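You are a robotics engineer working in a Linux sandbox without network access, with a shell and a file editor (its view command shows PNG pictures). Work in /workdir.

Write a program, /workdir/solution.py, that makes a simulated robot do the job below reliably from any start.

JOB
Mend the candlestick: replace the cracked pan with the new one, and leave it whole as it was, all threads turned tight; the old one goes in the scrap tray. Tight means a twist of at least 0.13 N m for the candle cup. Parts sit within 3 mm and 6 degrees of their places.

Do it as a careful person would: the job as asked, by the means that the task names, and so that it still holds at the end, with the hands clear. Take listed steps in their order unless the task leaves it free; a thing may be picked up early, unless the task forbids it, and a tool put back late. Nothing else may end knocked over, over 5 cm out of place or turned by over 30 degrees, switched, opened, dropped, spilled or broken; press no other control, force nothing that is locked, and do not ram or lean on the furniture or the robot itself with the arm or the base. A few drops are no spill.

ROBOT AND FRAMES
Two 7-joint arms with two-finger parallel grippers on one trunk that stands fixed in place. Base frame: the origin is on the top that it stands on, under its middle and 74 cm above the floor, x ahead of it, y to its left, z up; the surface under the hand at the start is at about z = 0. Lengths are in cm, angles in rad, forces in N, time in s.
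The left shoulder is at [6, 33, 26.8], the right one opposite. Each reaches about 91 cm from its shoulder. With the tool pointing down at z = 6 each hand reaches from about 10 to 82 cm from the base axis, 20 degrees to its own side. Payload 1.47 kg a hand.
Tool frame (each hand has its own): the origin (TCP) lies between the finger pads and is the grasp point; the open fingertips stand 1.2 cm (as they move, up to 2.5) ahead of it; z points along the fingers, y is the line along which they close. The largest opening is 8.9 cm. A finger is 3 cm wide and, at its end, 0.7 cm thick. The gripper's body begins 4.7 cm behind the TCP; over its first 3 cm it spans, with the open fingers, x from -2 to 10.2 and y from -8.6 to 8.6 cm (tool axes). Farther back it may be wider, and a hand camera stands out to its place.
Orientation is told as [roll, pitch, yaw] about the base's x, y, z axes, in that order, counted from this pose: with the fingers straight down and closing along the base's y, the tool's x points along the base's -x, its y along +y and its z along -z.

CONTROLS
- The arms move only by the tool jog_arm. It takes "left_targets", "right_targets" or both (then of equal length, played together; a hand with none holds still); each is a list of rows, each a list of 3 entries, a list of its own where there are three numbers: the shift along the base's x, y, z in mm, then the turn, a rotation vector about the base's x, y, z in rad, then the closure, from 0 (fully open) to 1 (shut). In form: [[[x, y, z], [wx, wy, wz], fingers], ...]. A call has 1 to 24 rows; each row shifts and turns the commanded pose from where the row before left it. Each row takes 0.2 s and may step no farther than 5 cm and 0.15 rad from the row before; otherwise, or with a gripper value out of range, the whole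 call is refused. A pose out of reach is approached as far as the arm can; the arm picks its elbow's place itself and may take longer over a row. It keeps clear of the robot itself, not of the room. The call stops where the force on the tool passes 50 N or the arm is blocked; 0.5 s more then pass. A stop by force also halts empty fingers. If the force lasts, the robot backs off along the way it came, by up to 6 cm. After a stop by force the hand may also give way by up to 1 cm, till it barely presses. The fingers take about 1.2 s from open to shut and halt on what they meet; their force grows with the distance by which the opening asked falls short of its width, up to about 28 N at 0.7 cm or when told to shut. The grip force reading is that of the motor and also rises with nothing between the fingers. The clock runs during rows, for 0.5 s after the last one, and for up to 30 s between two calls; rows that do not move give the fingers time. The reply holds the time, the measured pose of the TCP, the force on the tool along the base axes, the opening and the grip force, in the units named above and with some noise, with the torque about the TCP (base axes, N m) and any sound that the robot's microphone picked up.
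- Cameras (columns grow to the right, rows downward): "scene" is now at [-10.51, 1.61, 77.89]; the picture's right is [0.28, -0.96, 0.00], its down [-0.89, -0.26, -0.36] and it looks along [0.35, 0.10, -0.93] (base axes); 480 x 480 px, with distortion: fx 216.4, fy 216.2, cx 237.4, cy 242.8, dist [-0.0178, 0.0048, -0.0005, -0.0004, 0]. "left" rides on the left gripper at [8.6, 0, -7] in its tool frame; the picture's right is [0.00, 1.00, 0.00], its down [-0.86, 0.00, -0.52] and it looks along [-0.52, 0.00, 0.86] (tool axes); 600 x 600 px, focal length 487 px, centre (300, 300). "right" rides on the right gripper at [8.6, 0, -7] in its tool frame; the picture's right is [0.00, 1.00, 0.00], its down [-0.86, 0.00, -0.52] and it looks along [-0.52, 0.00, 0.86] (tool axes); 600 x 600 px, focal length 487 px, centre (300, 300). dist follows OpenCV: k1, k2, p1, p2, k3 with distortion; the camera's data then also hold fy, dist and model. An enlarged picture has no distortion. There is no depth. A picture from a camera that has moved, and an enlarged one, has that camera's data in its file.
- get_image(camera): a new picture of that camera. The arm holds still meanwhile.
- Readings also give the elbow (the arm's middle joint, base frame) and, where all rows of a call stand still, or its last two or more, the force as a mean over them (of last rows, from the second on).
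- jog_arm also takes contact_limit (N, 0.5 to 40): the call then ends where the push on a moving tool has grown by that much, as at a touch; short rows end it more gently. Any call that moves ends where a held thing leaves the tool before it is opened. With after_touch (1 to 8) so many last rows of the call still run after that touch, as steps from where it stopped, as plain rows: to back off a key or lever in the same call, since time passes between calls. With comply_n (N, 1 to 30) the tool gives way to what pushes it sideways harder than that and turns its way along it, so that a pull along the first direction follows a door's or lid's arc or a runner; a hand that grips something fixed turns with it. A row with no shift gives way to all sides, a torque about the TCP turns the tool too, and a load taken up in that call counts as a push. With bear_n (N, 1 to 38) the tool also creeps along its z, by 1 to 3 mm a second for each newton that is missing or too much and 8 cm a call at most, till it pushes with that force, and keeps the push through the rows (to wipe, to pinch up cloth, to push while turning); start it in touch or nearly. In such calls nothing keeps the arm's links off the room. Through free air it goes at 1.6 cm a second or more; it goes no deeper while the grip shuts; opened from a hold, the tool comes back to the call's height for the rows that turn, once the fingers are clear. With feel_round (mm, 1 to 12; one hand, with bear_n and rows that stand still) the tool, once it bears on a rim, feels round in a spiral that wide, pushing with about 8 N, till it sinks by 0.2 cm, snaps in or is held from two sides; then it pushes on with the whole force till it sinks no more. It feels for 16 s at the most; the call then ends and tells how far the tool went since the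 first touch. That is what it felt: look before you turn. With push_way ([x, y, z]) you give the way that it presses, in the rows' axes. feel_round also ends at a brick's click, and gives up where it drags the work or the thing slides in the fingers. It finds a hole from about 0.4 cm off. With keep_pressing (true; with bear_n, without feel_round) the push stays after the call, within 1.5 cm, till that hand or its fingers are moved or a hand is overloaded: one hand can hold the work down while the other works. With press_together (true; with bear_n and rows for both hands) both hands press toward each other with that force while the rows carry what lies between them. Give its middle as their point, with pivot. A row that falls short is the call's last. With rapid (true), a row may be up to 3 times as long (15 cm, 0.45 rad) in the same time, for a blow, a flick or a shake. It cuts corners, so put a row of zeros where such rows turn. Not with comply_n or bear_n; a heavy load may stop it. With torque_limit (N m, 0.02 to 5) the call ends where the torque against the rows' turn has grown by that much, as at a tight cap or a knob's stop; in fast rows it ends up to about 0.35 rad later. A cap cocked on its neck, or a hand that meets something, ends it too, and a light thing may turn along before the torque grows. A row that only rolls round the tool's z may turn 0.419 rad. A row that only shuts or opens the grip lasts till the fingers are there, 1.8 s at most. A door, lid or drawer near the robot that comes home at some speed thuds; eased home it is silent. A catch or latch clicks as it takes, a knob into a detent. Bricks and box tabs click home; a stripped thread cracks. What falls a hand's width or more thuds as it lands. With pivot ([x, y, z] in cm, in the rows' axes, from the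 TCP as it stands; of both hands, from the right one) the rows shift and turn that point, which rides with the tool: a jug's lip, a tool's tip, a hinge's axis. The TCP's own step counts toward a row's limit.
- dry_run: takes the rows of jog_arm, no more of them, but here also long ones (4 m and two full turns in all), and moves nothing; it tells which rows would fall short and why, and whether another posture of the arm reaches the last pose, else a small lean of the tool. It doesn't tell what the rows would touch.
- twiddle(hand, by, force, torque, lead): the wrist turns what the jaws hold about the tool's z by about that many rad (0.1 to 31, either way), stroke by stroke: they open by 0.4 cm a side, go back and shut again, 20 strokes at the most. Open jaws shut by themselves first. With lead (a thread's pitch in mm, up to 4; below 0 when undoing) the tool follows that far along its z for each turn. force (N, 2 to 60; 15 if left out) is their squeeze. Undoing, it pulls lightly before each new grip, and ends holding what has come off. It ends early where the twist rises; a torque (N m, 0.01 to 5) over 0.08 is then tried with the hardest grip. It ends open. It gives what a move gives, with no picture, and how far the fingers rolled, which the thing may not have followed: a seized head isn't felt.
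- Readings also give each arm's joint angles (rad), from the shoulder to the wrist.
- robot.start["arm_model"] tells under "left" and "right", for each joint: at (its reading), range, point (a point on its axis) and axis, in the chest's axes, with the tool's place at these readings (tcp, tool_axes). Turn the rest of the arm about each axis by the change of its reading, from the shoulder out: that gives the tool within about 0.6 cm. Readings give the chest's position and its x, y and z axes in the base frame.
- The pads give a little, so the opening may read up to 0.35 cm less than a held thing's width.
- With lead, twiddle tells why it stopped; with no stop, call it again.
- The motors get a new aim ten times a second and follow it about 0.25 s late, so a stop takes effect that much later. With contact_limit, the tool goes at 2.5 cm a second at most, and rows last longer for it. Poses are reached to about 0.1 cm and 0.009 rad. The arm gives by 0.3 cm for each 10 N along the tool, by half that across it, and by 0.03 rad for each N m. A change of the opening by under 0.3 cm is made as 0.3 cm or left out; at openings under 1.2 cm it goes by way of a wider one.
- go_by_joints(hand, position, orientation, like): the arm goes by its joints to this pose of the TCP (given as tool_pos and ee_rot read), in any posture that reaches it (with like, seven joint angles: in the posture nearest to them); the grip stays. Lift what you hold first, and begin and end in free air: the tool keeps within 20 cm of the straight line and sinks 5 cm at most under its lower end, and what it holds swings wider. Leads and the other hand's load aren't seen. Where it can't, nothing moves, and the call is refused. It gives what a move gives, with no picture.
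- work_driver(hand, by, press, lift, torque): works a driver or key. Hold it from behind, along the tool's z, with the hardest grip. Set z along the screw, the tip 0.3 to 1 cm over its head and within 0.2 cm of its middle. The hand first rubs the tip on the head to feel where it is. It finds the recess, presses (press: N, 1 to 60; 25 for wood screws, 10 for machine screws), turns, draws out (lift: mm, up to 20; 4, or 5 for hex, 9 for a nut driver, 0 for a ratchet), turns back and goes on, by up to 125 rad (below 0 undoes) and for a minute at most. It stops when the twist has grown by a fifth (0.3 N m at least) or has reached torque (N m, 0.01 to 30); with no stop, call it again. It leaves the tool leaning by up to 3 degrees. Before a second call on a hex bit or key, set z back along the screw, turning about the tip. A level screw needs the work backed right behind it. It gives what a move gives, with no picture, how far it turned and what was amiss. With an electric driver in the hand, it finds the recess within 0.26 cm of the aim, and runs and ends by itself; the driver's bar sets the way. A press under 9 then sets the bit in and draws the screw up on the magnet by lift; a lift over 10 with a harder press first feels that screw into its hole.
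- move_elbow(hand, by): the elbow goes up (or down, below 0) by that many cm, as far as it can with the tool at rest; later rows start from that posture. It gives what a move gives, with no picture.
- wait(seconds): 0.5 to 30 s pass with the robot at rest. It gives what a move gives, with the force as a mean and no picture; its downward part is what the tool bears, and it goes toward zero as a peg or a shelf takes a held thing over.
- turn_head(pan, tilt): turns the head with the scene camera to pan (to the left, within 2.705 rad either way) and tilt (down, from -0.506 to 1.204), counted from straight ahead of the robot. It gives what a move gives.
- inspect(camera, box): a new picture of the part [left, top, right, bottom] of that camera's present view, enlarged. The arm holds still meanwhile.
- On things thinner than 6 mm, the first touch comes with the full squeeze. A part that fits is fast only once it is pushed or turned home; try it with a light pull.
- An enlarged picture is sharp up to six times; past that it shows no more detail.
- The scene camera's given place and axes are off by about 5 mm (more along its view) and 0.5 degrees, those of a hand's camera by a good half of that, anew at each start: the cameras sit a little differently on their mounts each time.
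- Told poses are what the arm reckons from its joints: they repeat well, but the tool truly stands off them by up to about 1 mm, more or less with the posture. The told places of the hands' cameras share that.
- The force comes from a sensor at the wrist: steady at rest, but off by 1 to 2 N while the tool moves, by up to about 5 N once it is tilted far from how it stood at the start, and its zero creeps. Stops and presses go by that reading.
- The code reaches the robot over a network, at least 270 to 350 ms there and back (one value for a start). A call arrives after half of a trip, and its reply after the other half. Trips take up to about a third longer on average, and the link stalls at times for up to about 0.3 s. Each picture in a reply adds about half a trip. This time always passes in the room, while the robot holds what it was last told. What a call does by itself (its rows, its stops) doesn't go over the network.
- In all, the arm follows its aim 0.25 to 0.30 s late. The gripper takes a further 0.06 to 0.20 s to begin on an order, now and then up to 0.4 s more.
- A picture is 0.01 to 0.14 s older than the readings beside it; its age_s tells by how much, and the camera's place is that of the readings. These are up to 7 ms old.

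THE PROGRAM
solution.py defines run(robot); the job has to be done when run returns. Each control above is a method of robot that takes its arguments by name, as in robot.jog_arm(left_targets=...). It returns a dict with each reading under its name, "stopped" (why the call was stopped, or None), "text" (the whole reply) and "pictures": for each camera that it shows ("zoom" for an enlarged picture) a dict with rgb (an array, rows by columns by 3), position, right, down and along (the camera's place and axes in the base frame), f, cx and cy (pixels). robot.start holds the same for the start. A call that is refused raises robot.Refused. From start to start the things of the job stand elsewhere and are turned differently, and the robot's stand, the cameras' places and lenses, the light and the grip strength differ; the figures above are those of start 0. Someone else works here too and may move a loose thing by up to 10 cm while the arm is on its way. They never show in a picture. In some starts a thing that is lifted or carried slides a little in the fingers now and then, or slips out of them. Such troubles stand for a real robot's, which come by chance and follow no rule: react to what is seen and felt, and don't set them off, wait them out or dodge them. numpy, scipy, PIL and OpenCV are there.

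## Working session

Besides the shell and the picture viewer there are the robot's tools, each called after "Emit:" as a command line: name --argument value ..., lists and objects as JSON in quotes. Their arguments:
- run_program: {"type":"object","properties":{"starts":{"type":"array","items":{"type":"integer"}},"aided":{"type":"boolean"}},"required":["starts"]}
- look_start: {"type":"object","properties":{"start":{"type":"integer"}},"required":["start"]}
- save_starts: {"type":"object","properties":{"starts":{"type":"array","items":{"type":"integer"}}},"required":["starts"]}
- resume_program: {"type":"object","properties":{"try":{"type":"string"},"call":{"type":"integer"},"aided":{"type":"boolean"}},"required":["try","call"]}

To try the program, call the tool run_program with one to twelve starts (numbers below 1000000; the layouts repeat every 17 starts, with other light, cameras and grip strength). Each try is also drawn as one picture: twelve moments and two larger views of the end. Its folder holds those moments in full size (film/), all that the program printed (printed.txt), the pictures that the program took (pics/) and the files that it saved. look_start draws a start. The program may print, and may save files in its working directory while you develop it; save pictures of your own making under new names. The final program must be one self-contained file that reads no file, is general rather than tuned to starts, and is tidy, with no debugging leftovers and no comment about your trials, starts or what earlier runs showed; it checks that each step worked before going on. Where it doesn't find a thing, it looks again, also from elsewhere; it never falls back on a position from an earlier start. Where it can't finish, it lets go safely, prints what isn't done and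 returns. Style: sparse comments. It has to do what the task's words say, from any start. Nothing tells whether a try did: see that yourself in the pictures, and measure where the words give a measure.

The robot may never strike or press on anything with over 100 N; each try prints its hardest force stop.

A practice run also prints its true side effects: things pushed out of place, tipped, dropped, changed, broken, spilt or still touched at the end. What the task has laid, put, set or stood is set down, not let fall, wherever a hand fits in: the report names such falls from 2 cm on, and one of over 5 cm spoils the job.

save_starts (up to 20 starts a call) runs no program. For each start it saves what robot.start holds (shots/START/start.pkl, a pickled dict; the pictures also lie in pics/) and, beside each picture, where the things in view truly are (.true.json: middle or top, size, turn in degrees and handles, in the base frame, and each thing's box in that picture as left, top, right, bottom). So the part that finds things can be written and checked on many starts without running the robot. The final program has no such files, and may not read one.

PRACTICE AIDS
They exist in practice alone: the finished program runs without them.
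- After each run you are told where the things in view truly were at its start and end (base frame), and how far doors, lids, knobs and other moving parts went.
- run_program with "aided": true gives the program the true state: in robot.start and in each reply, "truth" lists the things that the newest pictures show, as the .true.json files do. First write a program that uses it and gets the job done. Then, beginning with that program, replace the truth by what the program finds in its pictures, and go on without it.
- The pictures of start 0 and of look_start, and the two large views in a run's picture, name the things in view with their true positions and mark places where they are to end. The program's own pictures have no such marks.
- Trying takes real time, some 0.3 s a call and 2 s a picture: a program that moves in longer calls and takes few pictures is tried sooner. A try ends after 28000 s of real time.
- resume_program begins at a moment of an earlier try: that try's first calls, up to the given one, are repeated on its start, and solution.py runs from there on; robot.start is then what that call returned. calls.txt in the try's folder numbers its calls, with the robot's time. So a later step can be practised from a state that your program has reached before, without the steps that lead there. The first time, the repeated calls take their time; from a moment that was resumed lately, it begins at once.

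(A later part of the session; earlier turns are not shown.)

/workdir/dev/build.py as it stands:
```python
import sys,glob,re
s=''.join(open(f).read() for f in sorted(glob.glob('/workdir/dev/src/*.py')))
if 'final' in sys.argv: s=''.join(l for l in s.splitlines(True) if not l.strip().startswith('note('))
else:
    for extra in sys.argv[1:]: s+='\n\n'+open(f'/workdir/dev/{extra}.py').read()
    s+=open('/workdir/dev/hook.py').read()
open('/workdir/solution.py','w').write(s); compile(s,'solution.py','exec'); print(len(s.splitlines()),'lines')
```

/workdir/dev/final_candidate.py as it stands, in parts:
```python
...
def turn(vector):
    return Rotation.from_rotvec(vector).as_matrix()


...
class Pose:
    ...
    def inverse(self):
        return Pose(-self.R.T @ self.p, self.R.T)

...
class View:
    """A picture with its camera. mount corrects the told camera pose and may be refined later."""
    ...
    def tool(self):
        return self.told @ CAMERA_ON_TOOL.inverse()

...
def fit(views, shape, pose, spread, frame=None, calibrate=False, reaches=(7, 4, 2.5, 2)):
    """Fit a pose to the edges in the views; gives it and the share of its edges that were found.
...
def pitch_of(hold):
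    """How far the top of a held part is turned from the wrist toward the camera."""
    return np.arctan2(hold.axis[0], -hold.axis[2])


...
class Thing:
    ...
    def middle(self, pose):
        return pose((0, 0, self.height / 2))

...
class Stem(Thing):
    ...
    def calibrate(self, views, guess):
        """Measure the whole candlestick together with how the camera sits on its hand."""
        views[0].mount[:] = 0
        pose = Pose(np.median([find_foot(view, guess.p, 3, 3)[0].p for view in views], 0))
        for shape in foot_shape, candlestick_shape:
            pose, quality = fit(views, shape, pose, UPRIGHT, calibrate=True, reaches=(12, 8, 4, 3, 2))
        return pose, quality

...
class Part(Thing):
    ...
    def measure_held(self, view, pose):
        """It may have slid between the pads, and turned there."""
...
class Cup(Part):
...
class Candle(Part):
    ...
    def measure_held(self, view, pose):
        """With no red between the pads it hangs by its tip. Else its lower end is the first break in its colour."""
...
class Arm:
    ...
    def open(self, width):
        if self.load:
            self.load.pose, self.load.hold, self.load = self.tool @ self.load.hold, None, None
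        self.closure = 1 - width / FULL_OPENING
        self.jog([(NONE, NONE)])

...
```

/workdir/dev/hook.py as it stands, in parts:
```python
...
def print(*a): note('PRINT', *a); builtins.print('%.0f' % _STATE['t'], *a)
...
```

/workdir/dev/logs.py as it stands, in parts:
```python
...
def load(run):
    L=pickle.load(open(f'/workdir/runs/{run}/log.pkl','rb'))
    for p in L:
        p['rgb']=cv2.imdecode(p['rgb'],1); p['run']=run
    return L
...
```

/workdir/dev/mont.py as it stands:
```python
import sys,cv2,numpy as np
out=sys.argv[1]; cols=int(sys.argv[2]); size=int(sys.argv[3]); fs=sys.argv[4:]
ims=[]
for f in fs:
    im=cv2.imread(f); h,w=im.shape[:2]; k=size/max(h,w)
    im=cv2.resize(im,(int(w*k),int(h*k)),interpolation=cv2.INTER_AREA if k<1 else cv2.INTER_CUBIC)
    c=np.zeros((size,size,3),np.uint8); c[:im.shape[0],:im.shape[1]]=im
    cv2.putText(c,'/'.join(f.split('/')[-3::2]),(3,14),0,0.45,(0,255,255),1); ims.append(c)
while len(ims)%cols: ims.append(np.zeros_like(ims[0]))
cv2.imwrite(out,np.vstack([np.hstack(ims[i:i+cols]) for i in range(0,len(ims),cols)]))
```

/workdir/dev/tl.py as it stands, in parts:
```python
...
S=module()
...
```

```bash
cd /workdir/runs/066_start225/pics && ls | grep png | sed -n '85,135p' | tr '\n' ' '; cat $(ls *.json | sed -n 110p)
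```

```text
304_left.png 306_left.png 308_left.png 310_left.png 312_left.png 315_left.png 317_left.png 319_left.png 321_left.png 326_left.png 328_left.png 335_left.png 338_left.png 340_left.png 342_left.png 344_left.png 348_left.png 350_left.png 353_left.png 359_left.png 361_left.png 363_left.png 365_left.png 368_left.png 370_left.png 372_left.png 374_left.png 376_left.png 378_left.png 380_left.png 382_left.png 384_left.png 386_left.png 389_left.png 391_left.png 393_left.png 395_left.png 401_left.png 405_left.png 407_left.png 409_left.png 411_left.png 413_left.png 415_left.png 421_left.png 426_left.png 428_left.png 430_left.png 432_left.png 434_left.png 436_left.png {"position": [31.37, -4.7, 30.59], "right": [-0.6863, 0.7273, 0.0016], "down": [0.6243, 0.588, 0.5143], "along": [0.3732, 0.354, -0.8576], "f": 486.8, "cx": 300.0, "cy": 300.0, "age_s": 0.02}
```

```bash
cd /workdir/runs/066_start225/pics && python ../../../dev/mont.py /tmp/m.png 5 330 $(ls *_left.png | awk -F_ '$1>=280 && $1<=356') && ls *_left.png | awk -F_ '$1>=280 && $1<=356' | while read f; do echo $f $(python -c "import json;d=json.load(open('${f%.png}.json'));print(d['position'])"); done
```

```text
281_left.png [28.11, 16.42, 10.3]
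287_left.png [28.13, 16.5, 26.77]
291_left.png [43.69, -4.87, 26.62]
293_left.png [43.62, -4.83, 26.25]
296_left.png [43.65, -4.82, 24.17]
298_left.png [43.77, -4.87, 24.06]
304_left.png [43.58, 7.49, 26.75]
306_left.png [43.76, -4.9, 26.7]
308_left.png [31.36, -4.7, 26.71]
310_left.png [31.37, -4.7, 26.71]
312_left.png [43.73, -4.91, 26.83]
315_left.png [43.62, 7.5, 26.82]
317_left.png [48.7, -8.29, 26.67]
319_left.png [47.37, -20.58, 26.74]
321_left.png [35.07, -18.77, 26.76]
326_left.png [47.27, -20.57, 16.05]
328_left.png [47.32, -20.54, 11.91]
335_left.png [47.41, -20.57, 28.27]
338_left.png [43.63, -5.0, 28.29]
340_left.png [43.82, -4.85, 27.8]
342_left.png [43.78, -4.94, 25.88]
344_left.png [43.8, -4.96, 25.8]
348_left.png [44.11, -5.17, 27.29]
350_left.png [44.33, -5.58, 25.92]
353_left.png [44.35, -5.46, 25.91]
```

View /tmp/m.png

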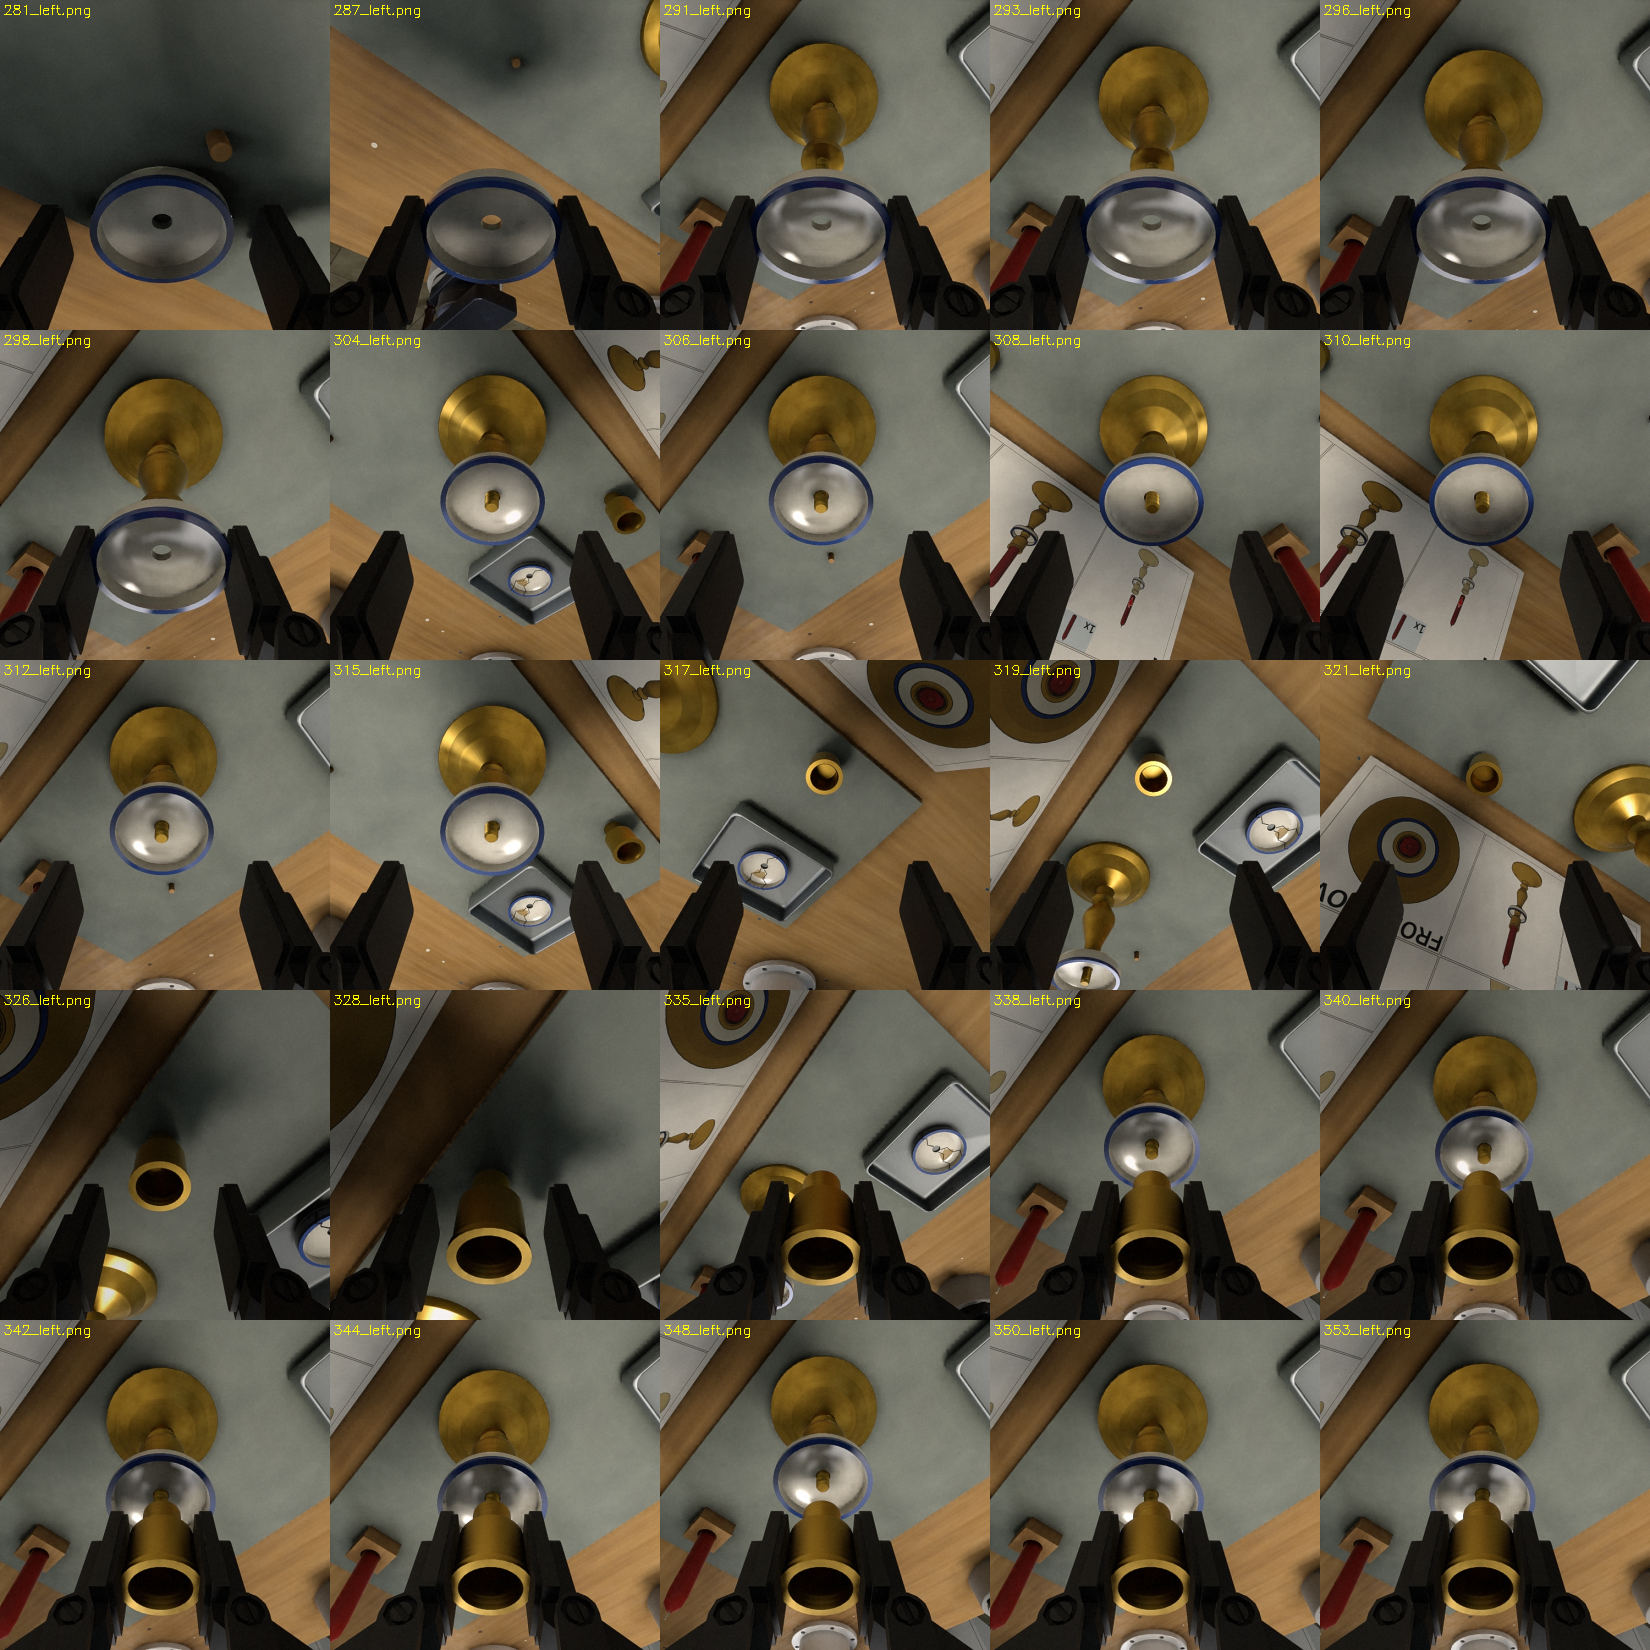

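```bash
cd /workdir/runs/066_start225/pics && python ../../../dev/mont.py /tmp/m.png 4 400 $(ls *_left.png | awk -F_ '$1>=357 && $1<=407') && cp ../../../solution.py /tmp/sol_final.py; cat ../../../dev/hook.py; grep -n "note(" ../../../dev/src/*.py | cut -c1-200
```

```text
import pickle, builtins, time, traceback
np.set_printoptions(suppress=True, precision=2, linewidth=220)
_LOG = open('log.txt', 'w'); _PICS = []; _STATE = {'t': 0, 'n': 0, 'T': {}, 'last': {}}
def _f(a):
    if isinstance(a, (float, np.floating)): return '%.3f' % a
    if isinstance(a, (list, tuple)): return '(' + ' '.join(_f(b) for b in a) + ')'
    return str(a)
def note(*a): builtins.print('%6.1f c%d p%d' % (_STATE['t'], _STATE['n'], len(_PICS)), *map(_f, a), file=_LOG, flush=True)
def print(*a): note('PRINT', *a); builtins.print('%.0f' % _STATE['t'], *a)
class _Robot:
    def __init__(s, r): s.r, s.start, s.Refused = r, r.start, r.Refused
    def __getattr__(s, k):
        def call(**a):
            o = getattr(s.r, k)(**a); _STATE['n'] += 1
            if 'time_s' in o: _STATE['t'] = o['time_s']
            if 'left_tool_pos' in o: _STATE['last'] = {k: v for k, v in o.items() if k not in ('pictures', 'truth', 'arm_model')}
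            for t in o.get('truth', []):
                if 'centre' in t: _STATE['T'][t['name']] = t
            for sd in 'left', 'right':
                e = o.get(sd + '_elbow')
                if e is not None and abs(e[1]) > 60 and k != 'get_image': note('  ! elbow far', sd, e)
            if k == 'jog_arm':
                ex = [l[:150] for l in o['text'].split('\n') if not any(l.startswith(k) for k in ('left_', 'right_', 'chest', 'head', 'time_s', 'left joints', 'right joints', 'stopped in'))]
                if ex: note('  !', ex)
                if o['stopped'] and 'as much as was asked' not in o['stopped'] and 'torque' not in o['stopped']: note('  ! stop', o['stopped'][:150])
            for cam, p in (o.get('pictures') or {}).items():
                p = dict(p); p['rgb'] = None; p.update(cam=cam, tag=str(_STATE['n']), T=dict(_STATE['T']), last=_STATE['last']); _PICS.append(p)
            return o
        return call
_run = run
def run(robot):
    try: _run(_Robot(robot))
    except Exception:
        note(traceback.format_exc()); builtins.print(traceback.format_exc()[-900:])
    finally:
        note('END cpu', time.process_time()); pickle.dump(_PICS, open('pics.pkl', 'wb'))
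../../../dev/src/b_things.py:68:            note('stud', by_stud.p - pose.p, seen)
../../../dev/src/b_things.py:189:        note('blob', ring.p, ring_score, dome, dome_score)
../../../dev/src/b_things.py:204:        note('blob', place, score)
../../../dev/src/c_arm.py:120:            note('elbow', across @ (self.elbow - self.shoulder), self.elbow)
../../../dev/src/c_arm.py:122:            note('elbow now', across @ (self.elbow - self.shoulder), self.elbow)
../../../dev/src/c_arm.py:178:            note('held', part.name, part.hold.p, np.degrees(part.pitch), quality, self.width)
../../../dev/src/d_job.py:83:                note('room', rooms[i], twists[i], self.arm.attitude(pose)[0], np.broadcast_to(costs, len(poses))[i])
../../../dev/src/d_job.py:183:            note('examine', thing.name, pose.p, np.degrees(pose.lean), quality, pose.p - guess.p)
../../../dev/src/d_job.py:266:            note('reach', part.name, seen.p - part.pose.p, quality, arm.tool.p - pose.p)
../../../dev/src/d_job.py:281:            note('lift stopped', part.name, pull, arm.tool.p[2] - start)
../../../dev/src/d_job.py:302:        note('push', part.name, start.p, way)
../../../dev/src/d_job.py:348:            note('aim', thing.name, pose.p - thing.pose.p, quality)
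../../../dev/src/d_job.py:357:            note('lowered', part.name, touched, short, underside(arm.tool) - seat.place, tilt)
../../../dev/src/d_job.py:384:                note('holds', part.name, part.pose.p - seat.place, np.degrees(part.pose.lean))
../../../dev/src/d_job.py:408:        note('cup', pose.p - self.stem.pose.p, np.degrees(pose.lean), quality, arm.torque)
../../../dev/src/d_job.py:424:            note('stroke', height, stopped, arm.twist, arm.torque)
../../../dev/src/d_job.py:442:            note('tighten', arm.torque - idle, arm.width)
../../../dev/src/d_job.py:511:            note('DONE', steps[0].__name__)
```

View /tmp/m.png

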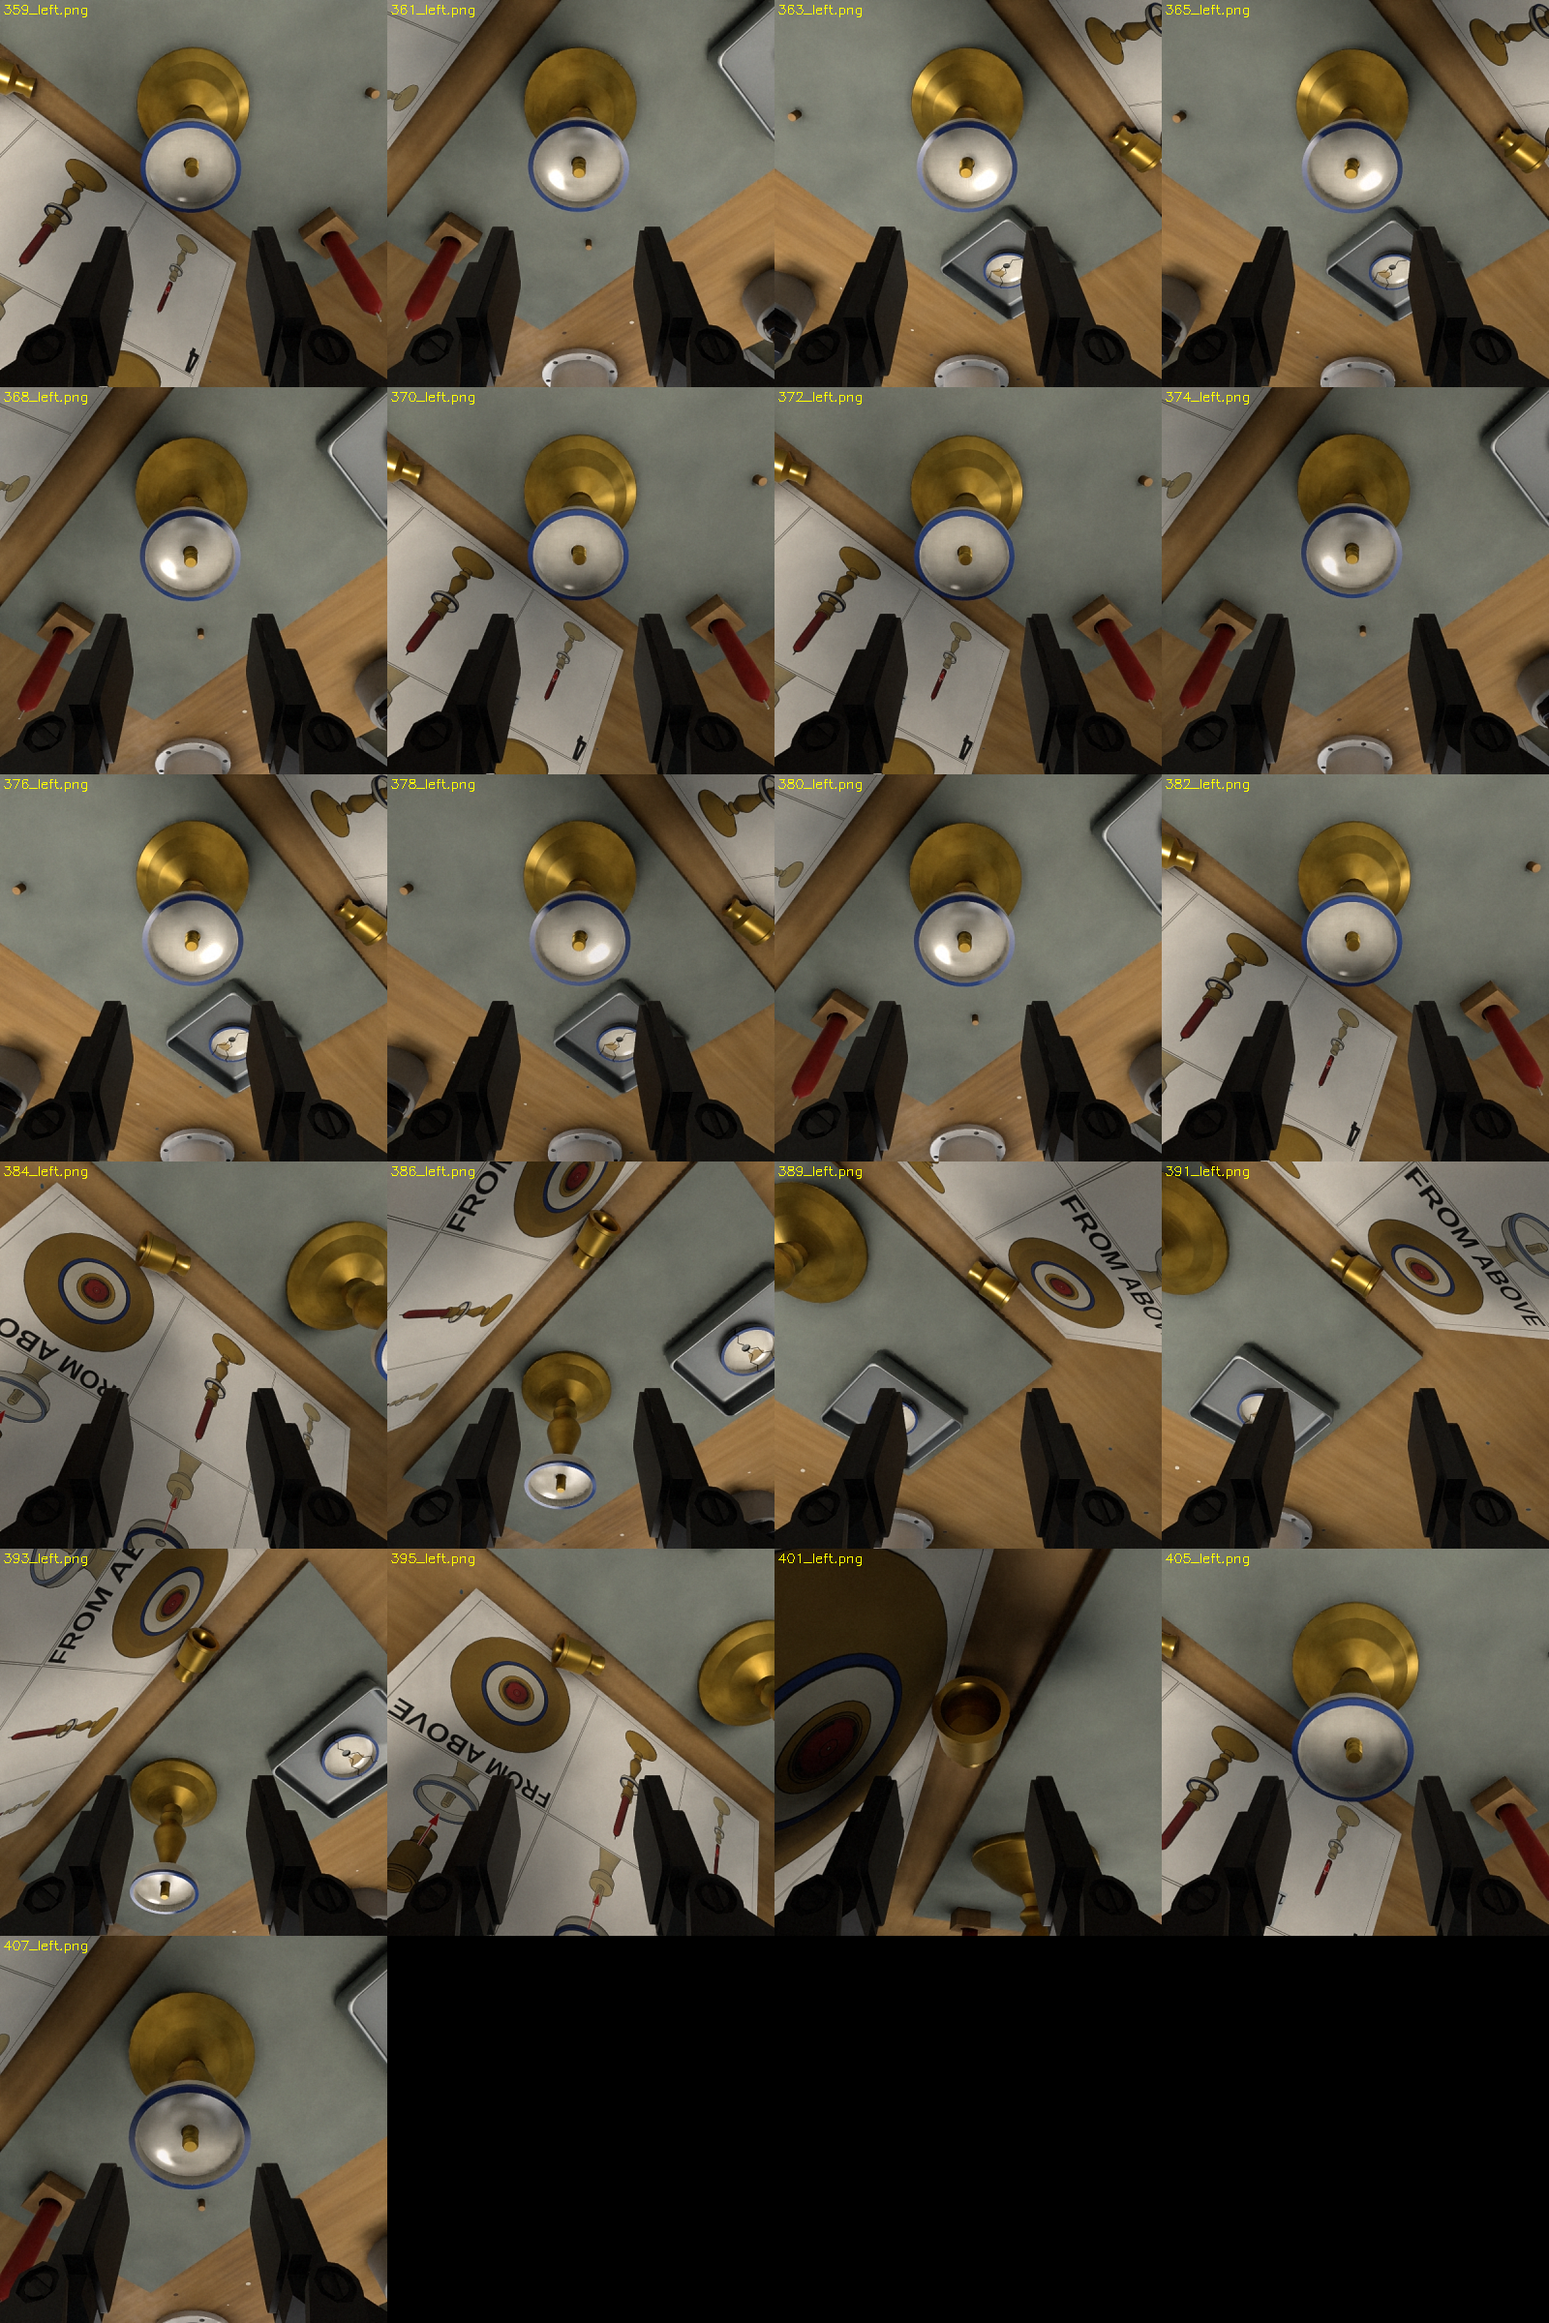

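```bash
cd /workdir && python dev/build.py && cat dev/show.sh dev/logs.py | head -40
```

```text
1462 lines
#!/bin/bash
# show.sh run from count
grep -v -E "p[0-9]+ +(cup \[|tighten|elbow|stud|blob|aim board|! elbow)" runs/$1/log.txt | awk -v t=$2 '$1+0>=t' | cut -c1-${4:-150} | head -$3
import pickle, glob, cv2, numpy as np
def load(run):
    L=pickle.load(open(f'/workdir/runs/{run}/log.pkl','rb'))
    for p in L:
        p['rgb']=cv2.imdecode(p['rgb'],1); p['run']=run
    return L
def runs(pat='*'): return sorted(r.split('/')[-2] for r in glob.glob(f'/workdir/runs/{pat}/log.pkl'))
def sheet(ims,cols,size,out='/workdir/pics/m.png',labels=None):
    o=[]
    for i,im in enumerate(ims):
        h,w=im.shape[:2]; k=size/max(h,w)
        im=cv2.resize(np.ascontiguousarray(im),(int(w*k),int(h*k)),interpolation=cv2.INTER_AREA if k<1 else cv2.INTER_CUBIC)
        c=np.zeros((size,size,3),np.uint8); c[:im.shape[0],:im.shape[1]]=im[:,:,::-1]
        if labels: cv2.putText(c,labels[i],(3,14),0,0.45,(0,255,255),1)
        o.append(c)
    while len(o)%cols: o.append(np.zeros_like(o[0]))
    cv2.imwrite(out,np.vstack([np.hstack(o[i:i+cols]) for i in range(0,len(o),cols)]))
def load2(run):
    import os
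    L=pickle.load(open(f'/workdir/runs/{run}/pics.pkl','rb'))
    fs=[f for f in sorted(glob.glob(f'/workdir/runs/{run}/pics/*.png'),key=lambda f:int(os.path.basename(f).split('_')[0])) if not os.path.basename(f).startswith('000')]
    assert len(fs)==len(L),(len(fs),len(L))
    for p,f in zip(L,fs): p['file']=f; p['run']=run
    return L
def rgb(p):
    if p['rgb'] is None: p['rgb']=np.ascontiguousarray(cv2.imread(p['file'])[:,:,::-1])
    return p
```

Emit:
run_program --starts '[225]' --aided true

```text
start 225: the program ran to its end; ended at 713 s after 419 calls; force stops 0; side effects: none; picture: runs/067_start225/film.png
truly, at the start (base frame, cm): candlestick stem middle [37.6, 1.2, 7.6], turned -128.0 degrees; new pan middle [21.3, 11.2, 1.6], turned 78.0 degrees; red candle middle [37.6, 1.2, 21.0], turned -128.0 degrees; candle cup middle [37.6, 1.2, 15.3], turned -128.0 degrees; cracked pan middle [37.6, 1.2, 13.4], turned -128.0 degrees; scrap tray top [27.9, -16.1, 1.3], turned -89.0 degrees; scrap tray middle [27.9, -16.1, 2.2], turned -89.0 degrees; candlestick leaflet middle [57.9, -2.3, 13.3], turned -90.0 degrees; candlestick project board middle [31.7, 2.0, 1.5], turned -89.0 degrees
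truly, at the end (base frame, cm): candlestick stem middle [37.7, 1.1, 7.6], turned -128.0 degrees; new pan middle [37.7, 1.0, 13.4], turned 63.0 degrees; red candle middle [37.7, 1.1, 21.0], turned -127.0 degrees; candle cup middle [37.7, 1.1, 15.3], turned 153.0 degrees; cracked pan middle [27.7, -16.1, 2.0], turned -56.0 degrees; scrap tray top [28.0, -16.1, 1.3], turned -89.0 degrees; candlestick leaflet middle [57.9, -2.3, 13.3], turned -90.0 degrees; candlestick project board middle [31.7, 1.9, 1.5], turned -89.0 degrees; scrap tray middle [28.0, -16.1, 2.2], turned -89.0 degrees
712 The candlestick is mended.
```

```bash
cd /workdir && grep -E "held|lowered|aim|holds|DONE|examine candle cup" runs/067_start225/log.txt | cut -c1-160 | sed -n 1,80p; echo; grep -h "lowered candle cup" runs/0[3-6]*/log.txt | awk '{print $7,$8}' | sort | awk '{printf "%s:%s ", substr($1,1,1), $2}'
```

```text
  56.3 c33 p7 DONE survey
  72.3 c46 p13 holds candle [  0.35 -20.8   14.21] 0.048
  93.8 c59 p16 held candle [-0.05 -0.01  8.46] 0.174 0.544 1.850
  96.9 c62 p17 held candle [-0.04  0.01  8.39] 0.149 0.636 1.850
 104.5 c64 p18 held candle [-0.02  0.01  8.44] 0.089 0.665 1.850
 104.5 c64 p18 aim wooden block [0. 0. 0.] 1
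 112.5 c69 p20 lowered candle True -0.029 [ 0.03  0.01 -0.03] 0.000
 125.7 c78 p23 holds candle [-0.03  0.05 -0.05] 0.121
 125.7 c78 p23 DONE take_candle_out
 134.8 c84 p26 examine candle cup [37.66  1.28 13.01] 0.107 0.719 [ 0.01  0.01 -0.09]
 288.5 c164 p49 held candle cup [-0.04  0.01  4.08] -0.197 0.612 2.920
 292.9 c167 p50 held candle cup [-0.05  0.01  4.09] -0.369 0.612 2.920
 299.9 c169 p51 held candle cup [-0.05  0.01  4.09] -0.397 0.554 2.920
 299.9 c169 p51 aim board [0. 0. 0.] 1
 304.7 c170 p51 lowered candle cup True -0.106 [-0.02  0.01 -0.11] 0.000
 317.7 c179 p54 examine candle cup [ 42.07 -13.73   0.76] 0.364 0.651 [ 0.01 -0.04 -0.03]
 317.7 c179 p54 holds candle cup [-0.02 -0.02 -0.14] 0.364
 317.7 c179 p54 DONE take_cup_off
 333.8 c191 p60 holds cracked pan [ 9.91 17.2  11.32] 0.496
 354.9 c202 p62 held cracked pan [0.03 0.   2.37] 0.248 0.879 5.770
 358.7 c205 p63 held cracked pan [0.03 0.   2.38] 0.114 0.824 5.770
 365.7 c207 p64 held cracked pan [0.04 0.01 2.37] -0.083 0.718 5.770
 365.7 c207 p64 aim scrap tray [0. 0. 0.] 1
 370.0 c208 p64 lowered cracked pan True -0.110 [ 0.   -0.04 -0.11] 0.000
 383.8 c218 p67 holds cracked pan [-0.03 -0.02 -0.11] 0.304
 383.8 c218 p67 DONE scrap_old_pan
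 399.8 c230 p73 holds new pan [-16.36  10.08 -11.8 ] 1.303
 426.6 c244 p76 held new pan [0.08 0.01 2.35] 0.173 0.803 5.700
 430.3 c248 p77 held new pan [0.08 0.02 2.34] 0.291 0.903 5.700
 432.0 c250 p78 held new pan [0.08 0.01 2.34] 0.226 0.784 5.700
 432.0 c250 p78 aim candlestick [ 0.01 -0.02 -0.  ] 0.901
 439.6 c255 p80 lowered new pan True -0.051 [ 0.09 -0.06 -0.05] 0.000
 451.8 c264 p83 holds new pan [ 0.01 -0.03 -0.13] 0.570
 451.8 c264 p83 DONE fit_new_pan
 465.3 c276 p89 examine candle cup [ 42.08 -13.72   0.86] 0.424 0.740 [0.01 0.01 0.1 ]
 465.3 c276 p89 holds candle cup [  4.37 -14.9  -12.74] 0.424
 489.5 c289 p92 held candle cup [-0.06  0.01  4.16] 0.420 0.603 2.920
 492.1 c292 p93 held candle cup [-0.06  0.01  4.16] 0.419 0.635 2.920
 493.8 c294 p94 held candle cup [-0.06  0.01  4.16] 0.393 0.613 2.920
 493.8 c294 p94 aim candlestick [ 0.04 -0.01 -0.  ] 0.670
 500.5 c299 p96 lowered candle cup True -0.067 [-0.05  0.01 -0.07] 0.000
 512.9 c308 p99 examine candle cup [37.68  1.15 13.48] 0.542 0.671 [-0.02 -0.02 -0.06]
 512.9 c308 p99 holds candle cup [-0.07 -0.01 -0.12] 0.542
 652.5 c379 p116 DONE screw_cup_on
 660.7 c386 p119 holds candle [ -0.38  20.93 -14.17] 0.148
 684.1 c399 p122 held candle [-0.04  0.    8.48] 0.176 0.561 1.850
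 687.4 c402 p123 held candle [-0.03 -0.01  8.53] 0.159 0.561 1.850
 689.2 c404 p124 held candle [-0.02 -0.    8.56] 0.131 0.555 1.850
 689.2 c404 p124 aim candle cup [ 0.1  -0.05  0.06] 0.531
 697.7 c409 p126 lowered candle True -0.181 [ 0.05  0.04 -0.18] 0.000
 710.4 c418 p129 holds candle [-0.07  0.04  0.04] 0.110
 710.4 c418 p129 DONE put_candle_in

T:-0.003 T:-0.005 T:-0.008 T:-0.011 T:-0.013 T:-0.013 T:-0.016 T:-0.016 T:-0.017 T:-0.017 T:-0.018 T:-0.018 T:-0.020 T:-0.021 T:-0.021 T:-0.022 T:-0.022 T:-0.022 T:-0.023 T:-0.025 T:-0.025 T:-0.025 T:-0.025 T:-0.027 T:-0.027 T:-0.029 T:-0.030 T:-0.034 T:-0.034 T:-0.035 T:-0.036 T:-0.036 T:-0.040 T:-0.040 T:-0.040 T:-0.041 T:-0.043 T:-0.046 T:-0.046 T:-0.046 T:-0.047 T:-0.050 T:-0.050 T:-0.052 T:-0.052 T:-0.053 T:-0.056 T:-0.057 T:-0.060 T:-0.060 T:-0.063 T:-0.067 T:-0.067 T:-0.070 T:-0.073 T:-0.075 T:-0.075 T:-0.076 T:-0.077 T:-0.079 T:-0.083 T:-0.084 T:-0.086 T:-0.086 T:-0.095 T:-0.097 T:-0.099 T:-0.102 T:-0.104 T:-0.106 T:-0.106 T:-0.110 T:-0.116 T:-0.117 T:-0.121 T:-0.125 T:-0.126 T:-0.131 T:-0.131 T:-0.142 T:-0.155 T:-0.173 T:-0.189 T:-0.190 T:-0.203 T:-0.225 T:-0.234 T:-0.243 T:-0.245 T:-0.264 T:0.001 T:0.003 T:0.004 T:0.008 T:0.008 T:0.011 T:0.011 T:0.011 T:0.012 T:0.012 T:0.014 T:0.016 T:0.017 T:0.017 T:0.017 T:0.018 T:0.019 T:0.020 T:0.022 T:0.024 T:0.024 T:0.025 T:0.025 T:0.026 T:0.027 T:0.027 T:0.027 T:0.030 T:0.030 T:0.031 T:0.032 T:0.033 T:0.033 T:0.035 T:0.037 T:0.038 T:0.039 T:0.041 T:0.041 T:0.042 T:0.042 T:0.043 T:0.043 T:0.044 T:0.047 T:0.050 T:0.050 T:0.052 T:0.053 T:0.053 T:0.054 T:0.055 T:0.058 T:0.063 T:0.064 T:0.069 T:0.069 T:0.075 T:0.078 T:0.079 T:0.079 T:0.084 T:0.093 T:0.094 T:0.095 T:0.096 T:0.101 T:0.116 T:0.147 T:0.156 T:0.162 T:0.223 T:0.298 T:0.457 T:0.511 T:0.511 T:0.512 T:0.530 T:0.550 T:0.556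 T:0.558 T:0.559 T:0.567 T:0.572 T:0.581 T:0.588 T:0.606 T:0.608 T:0.617 T:0.617 T:0.619 T:0.629 T:0.633 T:0.634 T:0.669 T:0.693 T:0.695 
```

```bash
cd /workdir && cat > solution.py <<'E'
def run(robot):
    s = robot.start
    for k in ('stopped', 'left_tool_pos', 'left_force', 'left_moment', 'left_gripper_width'):
        print(k, s.get(k))
    r = robot.get_image(camera='left')
    print(r['pictures']['left']['position'])
    for t in r['truth']:
        if t['name'] in ('candle cup', 'candlestick stem', 'new pan'): print(t['name'], t.get('centre'), t.get('tilt'))
    r = robot.wait(seconds=1)
    print(r['left_force'], r['left_tool_pos'])
E
```

```text
(no output)
```

Emit:
resume_program --try "066_start225" --call 302 --aided true

```text
start 225: the program ran to its end; ended at 497 s after 2 calls; force stops 0; side effects: cs cup is still touched; picture: runs/068_start225/film.png
truly, at the start (base frame, cm): candlestick stem middle [37.6, 1.2, 7.6], turned -128.0 degrees; new pan middle [21.3, 11.2, 1.6], turned 78.0 degrees; red candle middle [37.6, 1.2, 21.0], turned -128.0 degrees; candle cup middle [37.6, 1.2, 15.3], turned -128.0 degrees; cracked pan middle [37.6, 1.2, 13.4], turned -128.0 degrees; scrap tray top [27.9, -16.1, 1.3], turned -89.0 degrees; scrap tray middle [27.9, -16.1, 2.2], turned -89.0 degrees; candlestick leaflet middle [57.9, -2.3, 13.3], turned -90.0 degrees; candlestick project board middle [31.7, 2.0, 1.5], turned -89.0 degrees
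truly, at the end (base frame, cm): candlestick stem middle [37.6, 1.2, 7.6], turned -127.0 degrees; new pan middle [37.7, 1.1, 13.4], turned -3.0 degrees; red candle middle [37.3, 22.1, 6.8], turned -101.0 degrees; candle cup middle [37.7, 1.1, 16.4], turned 174.0 degrees; cracked pan middle [27.8, -16.1, 2.0], turned -113.0 degrees; scrap tray top [27.9, -16.1, 1.3], turned -89.0 degrees; candlestick project board middle [31.7, 2.0, 1.5], turned -89.0 degrees; candlestick leaflet middle [57.9, -2.3, 13.3], turned -90.0 degrees; scrap tray middle [27.9, -16.1, 2.2], turned -89.0 degrees
stopped stopped in row 5 (left hand): the force on the tool changed by as much as was asked; the commanded pose now lies on the row's line, as far along as the tool got
left_tool_pos [37.62, 1.14, 18.17]
left_force [-0.8, 0.5, 0.0]
left_moment [-0.04, -0.03, 0.0]
left_gripper_width 2.89
[43.8  -4.98 25.22]
candlestick stem [37.6, 1.2, 7.6] 0
new pan [37.7, 1.1, 13.4] 0
candle cup [37.7, 1.1, 16.4] 0
[-1.3, 1.2, -0.2] [37.63, 1.14, 18.19]
```

Emit:
resume_program --try "066_start225" --call 310 --aided true

```text
start 225: the program ran to its end; ended at 506 s after 2 calls; force stops 0; side effects: cs cup is still touched; picture: runs/069_start225/film.png
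truly, at the start (base frame, cm): candlestick stem middle [37.6, 1.2, 7.6], turned -128.0 degrees; new pan middle [21.3, 11.2, 1.6], turned 78.0 degrees; red candle middle [37.6, 1.2, 21.0], turned -128.0 degrees; candle cup middle [37.6, 1.2, 15.3], turned -128.0 degrees; cracked pan middle [37.6, 1.2, 13.4], turned -128.0 degrees; scrap tray top [27.9, -16.1, 1.3], turned -89.0 degrees; scrap tray middle [27.9, -16.1, 2.2], turned -89.0 degrees; candlestick leaflet middle [57.9, -2.3, 13.3], turned -90.0 degrees; candlestick project board middle [31.7, 2.0, 1.5], turned -89.0 degrees
truly, at the end (base frame, cm): candlestick stem middle [37.6, 1.2, 7.6], turned -127.0 degrees; new pan middle [37.7, 1.1, 13.4], turned -3.0 degrees; red candle middle [37.3, 22.1, 6.8], turned -101.0 degrees; candle cup middle [38.0, 0.9, 16.5], turned 174.0 degrees; cracked pan middle [27.8, -16.1, 2.0], turned -113.0 degrees; scrap tray top [27.9, -16.1, 1.3], turned -89.0 degrees; candlestick project board middle [31.7, 2.0, 1.4], turned -89.0 degrees; candlestick leaflet middle [57.9, -2.3, 13.3], turned -90.0 degrees; scrap tray middle [27.9, -16.1, 2.2], turned -89.0 degrees
stopped stopped in row 8 (left hand): the force on the tool changed by as much as was asked; the commanded pose now lies on the row's line, as far along as the tool got
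left_tool_pos [37.99, 0.82, 18.25]
left_force [-0.1, 0.3, 1.3]
left_moment [-0.03, 0.0, 0.0]
left_gripper_width 2.89
[44.41 -5.52 24.88]
candlestick stem [37.6, 1.2, 7.6] 0
new pan [37.7, 1.1, 13.4] 0
candle cup [38.0, 0.9, 16.5] 3
[-0.1, 0.5, 1.3] [37.99, 0.82, 18.26]
```

```bash
cd /workdir && cp dev/final_candidate.py solution.py
```

```text
(no output)
```

```bash
cd /workdir && grep -l feel_round dev/*.py dev/src*/*.py runs/*/solution.py 2>/dev/null | head -20; cat dev/t_held.py | head -40; cat > /tmp/t225.py <<'E'
import sys, json, glob, cv2, numpy as np, importlib.util
np.set_printoptions(suppress=True, precision=2)
spec = importlib.util.spec_from_file_location('S', sys.argv[1] if len(sys.argv) > 1 else '/workdir/dev/final_candidate.py'); S = importlib.util.module_from_spec(spec); spec.loader.exec_module(S)
D = '/workdir/runs/066_start225/pics/'
def pic(n):
    p = json.load(open(f'{D}{n:03d}_left.json')); p['rgb'] = np.ascontiguousarray(cv2.imread(f'{D}{n:03d}_left.png')[:, :, ::-1]); return p
ns = sorted(int(f.split('/')[-1][:3]) for f in glob.glob(D + '*_left.png'))
print(ns[:8])
mount = np.zeros(6)
stem = S.Stem([])
print(stem.calibrate([S.View(pic(n), mount) for n in ns[1:4]], S.Pose([37.6, 1.2, 0.9]))[0].p, mount)
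cup = S.Cup('c')
hold = S.Pose([0, 0, 4.1], S.DOWN)
for n in 335, 338, 340:
    v = S.View(pic(n), mount); pose, q = cup.measure_held(v, v.tool @ hold); hold = v.tool.inverse() @ pose
    print(n, hold.p, np.degrees(S.pitch_of(hold)), q)
h0 = hold
for n in 342, 344, 348, 350, 353:
    v = S.View(pic(n), mount)
    for name, h in ('same', h0), ('met', S.Pose(h0.p + [0.08, 0, -0.1], S.turn(-0.04 * S.Y) @ h0.R)), ('met2', S.Pose(h0.p + [0.08, 0, -0.1], S.turn(0.04 * S.Y) @ h0.R)):
        pose, q = cup.measure_held(v, v.tool @ h); hold = v.tool.inverse() @ pose
        p0 = v.tool @ h
        pd, qd = S.fit([v], cup.shape, p0, cup.held_spread, S.Pose(cup.middle(p0), v.tool.R)); hd = v.tool.inverse() @ pd
        print(n, name, '%.1f' % np.degrees(S.pitch_of(h)), hold.p, '%.1f %.2f' % (np.degrees(S.pitch_of(hold)), q), ' direct', hd.p, '%.1f %.2f' % (np.degrees(S.pitch_of(hd)), qd))
E
python /tmp/t225.py
```

```text
import sys,re; sys.path[:0]=['dev']
from tl import *
np.set_printoptions(suppress=True,precision=2,linewidth=200)
def meas(v,pose):
    heights = np.arange(3, -4, -0.05)
    face = 0.92 * heading(bearing(pose.inverse()(v.camera.p)) + np.linspace(-0.4, 0.4, 9))
    colours = np.nan_to_num(v.colours(pose(face + heights[:, None, None] * Z)).mean(1))
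    change = np.linalg.norm(colours[6:] - colours[:-6], axis=1)
    first = np.argmax(change > 0.28)
    pose = pose.raised(heights[3 + first + np.argmax(change[first:first + 8])])
    R=float(sys.argv[2]); prof=[(0,0),(R-.076,0),(R,.3),(R,9.9),(.86,11),(0,11.1)]
    top=pose.inverse()(v.tool((0,0,2.6)))[2]
    sh=lambda eye:[r for r in S.outline(prof,S.RED,eye,0.08) if r[0][2]<top+TOP]
    return S.fit([v],sh,pose,[.5,.05,1.5,.01,.15,0],S.Pose(pose((0,0,5.5)),v.tool.R),reaches=(5,4,3,2.5,2))
TOP=float(sys.argv[1]); allr=[]
for r in sorted(glob.glob('runs/017*')):
    r=r.split('/')[1]; L=load2(r); M=mounts(L); rows=[]
    for line in open(f'runs/{r}/log.txt'):
        m=re.match(r'.* p(\d+) held candle \[',line)
        if not m: continue
        p=L[int(m[1])-1]; v=S.View(rgb(p),M[p['cam']]); T=v.tool
        po,q=meas(v,T@S.Pose([0,0,8.4],S.DOWN)); l=T.inverse()@po
        rows.append([*l.p,np.degrees(l.axis[0]),q])
    if '110' in r: print(r,np.array(rows)[:12])
    else: allr+=rows; print(r,np.mean(rows,0),np.std(rows,0))
print(np.mean(allr,0),np.std(allr,0))
[0, 37, 39, 42, 44, 47, 49, 53]
[37.65  1.28  0.9 ] [ 0.17  0.17  0.44  0.   -0.   -0.  ]
335 [-0.07  0.    4.07] 0.1253424493693911 0.571704388819963
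338 [-0.06 -0.01  4.06] 0.10114394009026222 0.6401475933924929
340 [-0.06 -0.01  4.07] 0.08436387980080194 0.5936556553855958
342 same 0.1 [-0.07 -0.01  4.07] 0.1 0.60  direct [-0.06 -0.01  4.06] 0.1 0.61
342 met 2.4 [-0.1  -0.    4.08] 0.4 0.57  direct [-0.06 -0.01  4.06] 0.1 0.60
342 met2 -2.2 [-0.06 -0.01  4.06] 0.1 0.61  direct [-0.07 -0.01  4.07] 0.1 0.60
344 same 0.1 [-0.07 -0.01  4.06] 0.2 0.61  direct [-0.07 -0.01  4.07] 0.1 0.59
344 met 2.4 [-0.08 -0.01  4.07] 0.2 0.62  direct [-0.06 -0.01  4.06] 0.2 0.57
344 met2 -2.2 [-0.07 -0.01  4.07] 0.1 0.62  direct [-0.07 -0.01  4.07] 0.1 0.58
348 same 0.1 [-0.06 -0.01  4.06] 0.1 0.64  direct [-0.05 -0.01  4.06] 0.1 0.64
348 met 2.4 [-0.06 -0.01  4.06] 0.1 0.65  direct [-0.06 -0.01  4.06] 0.2 0.60
348 met2 -2.2 [-0.06 -0.01  4.07] 0.1 0.60  direct [-0.05 -0.01  4.06] 0.1 0.63
350 same 0.1 [-0.06 -0.01  4.06] 0.1 0.61  direct [-0.05 -0.01  4.06] 0.1 0.63
350 met 2.4 [-0.08  0.    4.07] 0.3 0.60  direct [-0.05 -0.01  4.06] 0.1 0.59
350 met2 -2.2 [-0.07 -0.    4.07] 0.1 0.61  direct [-0.05 -0.    4.06] 0.1 0.60
353 same 0.1 [-0.08 -0.01  4.07] 0.2 0.62  direct [-0.06 -0.    4.06] 0.2 0.64
353 met 2.4 [-0.09  0.01  4.08] 0.3 0.64  direct [-0.06 -0.01  4.06] 0.1 0.64
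353 met2 -2.2 [-0.07 -0.01  4.07] 0.1 0.64  direct [-0.06 -0.01  4.06] 0.1 0.63
```

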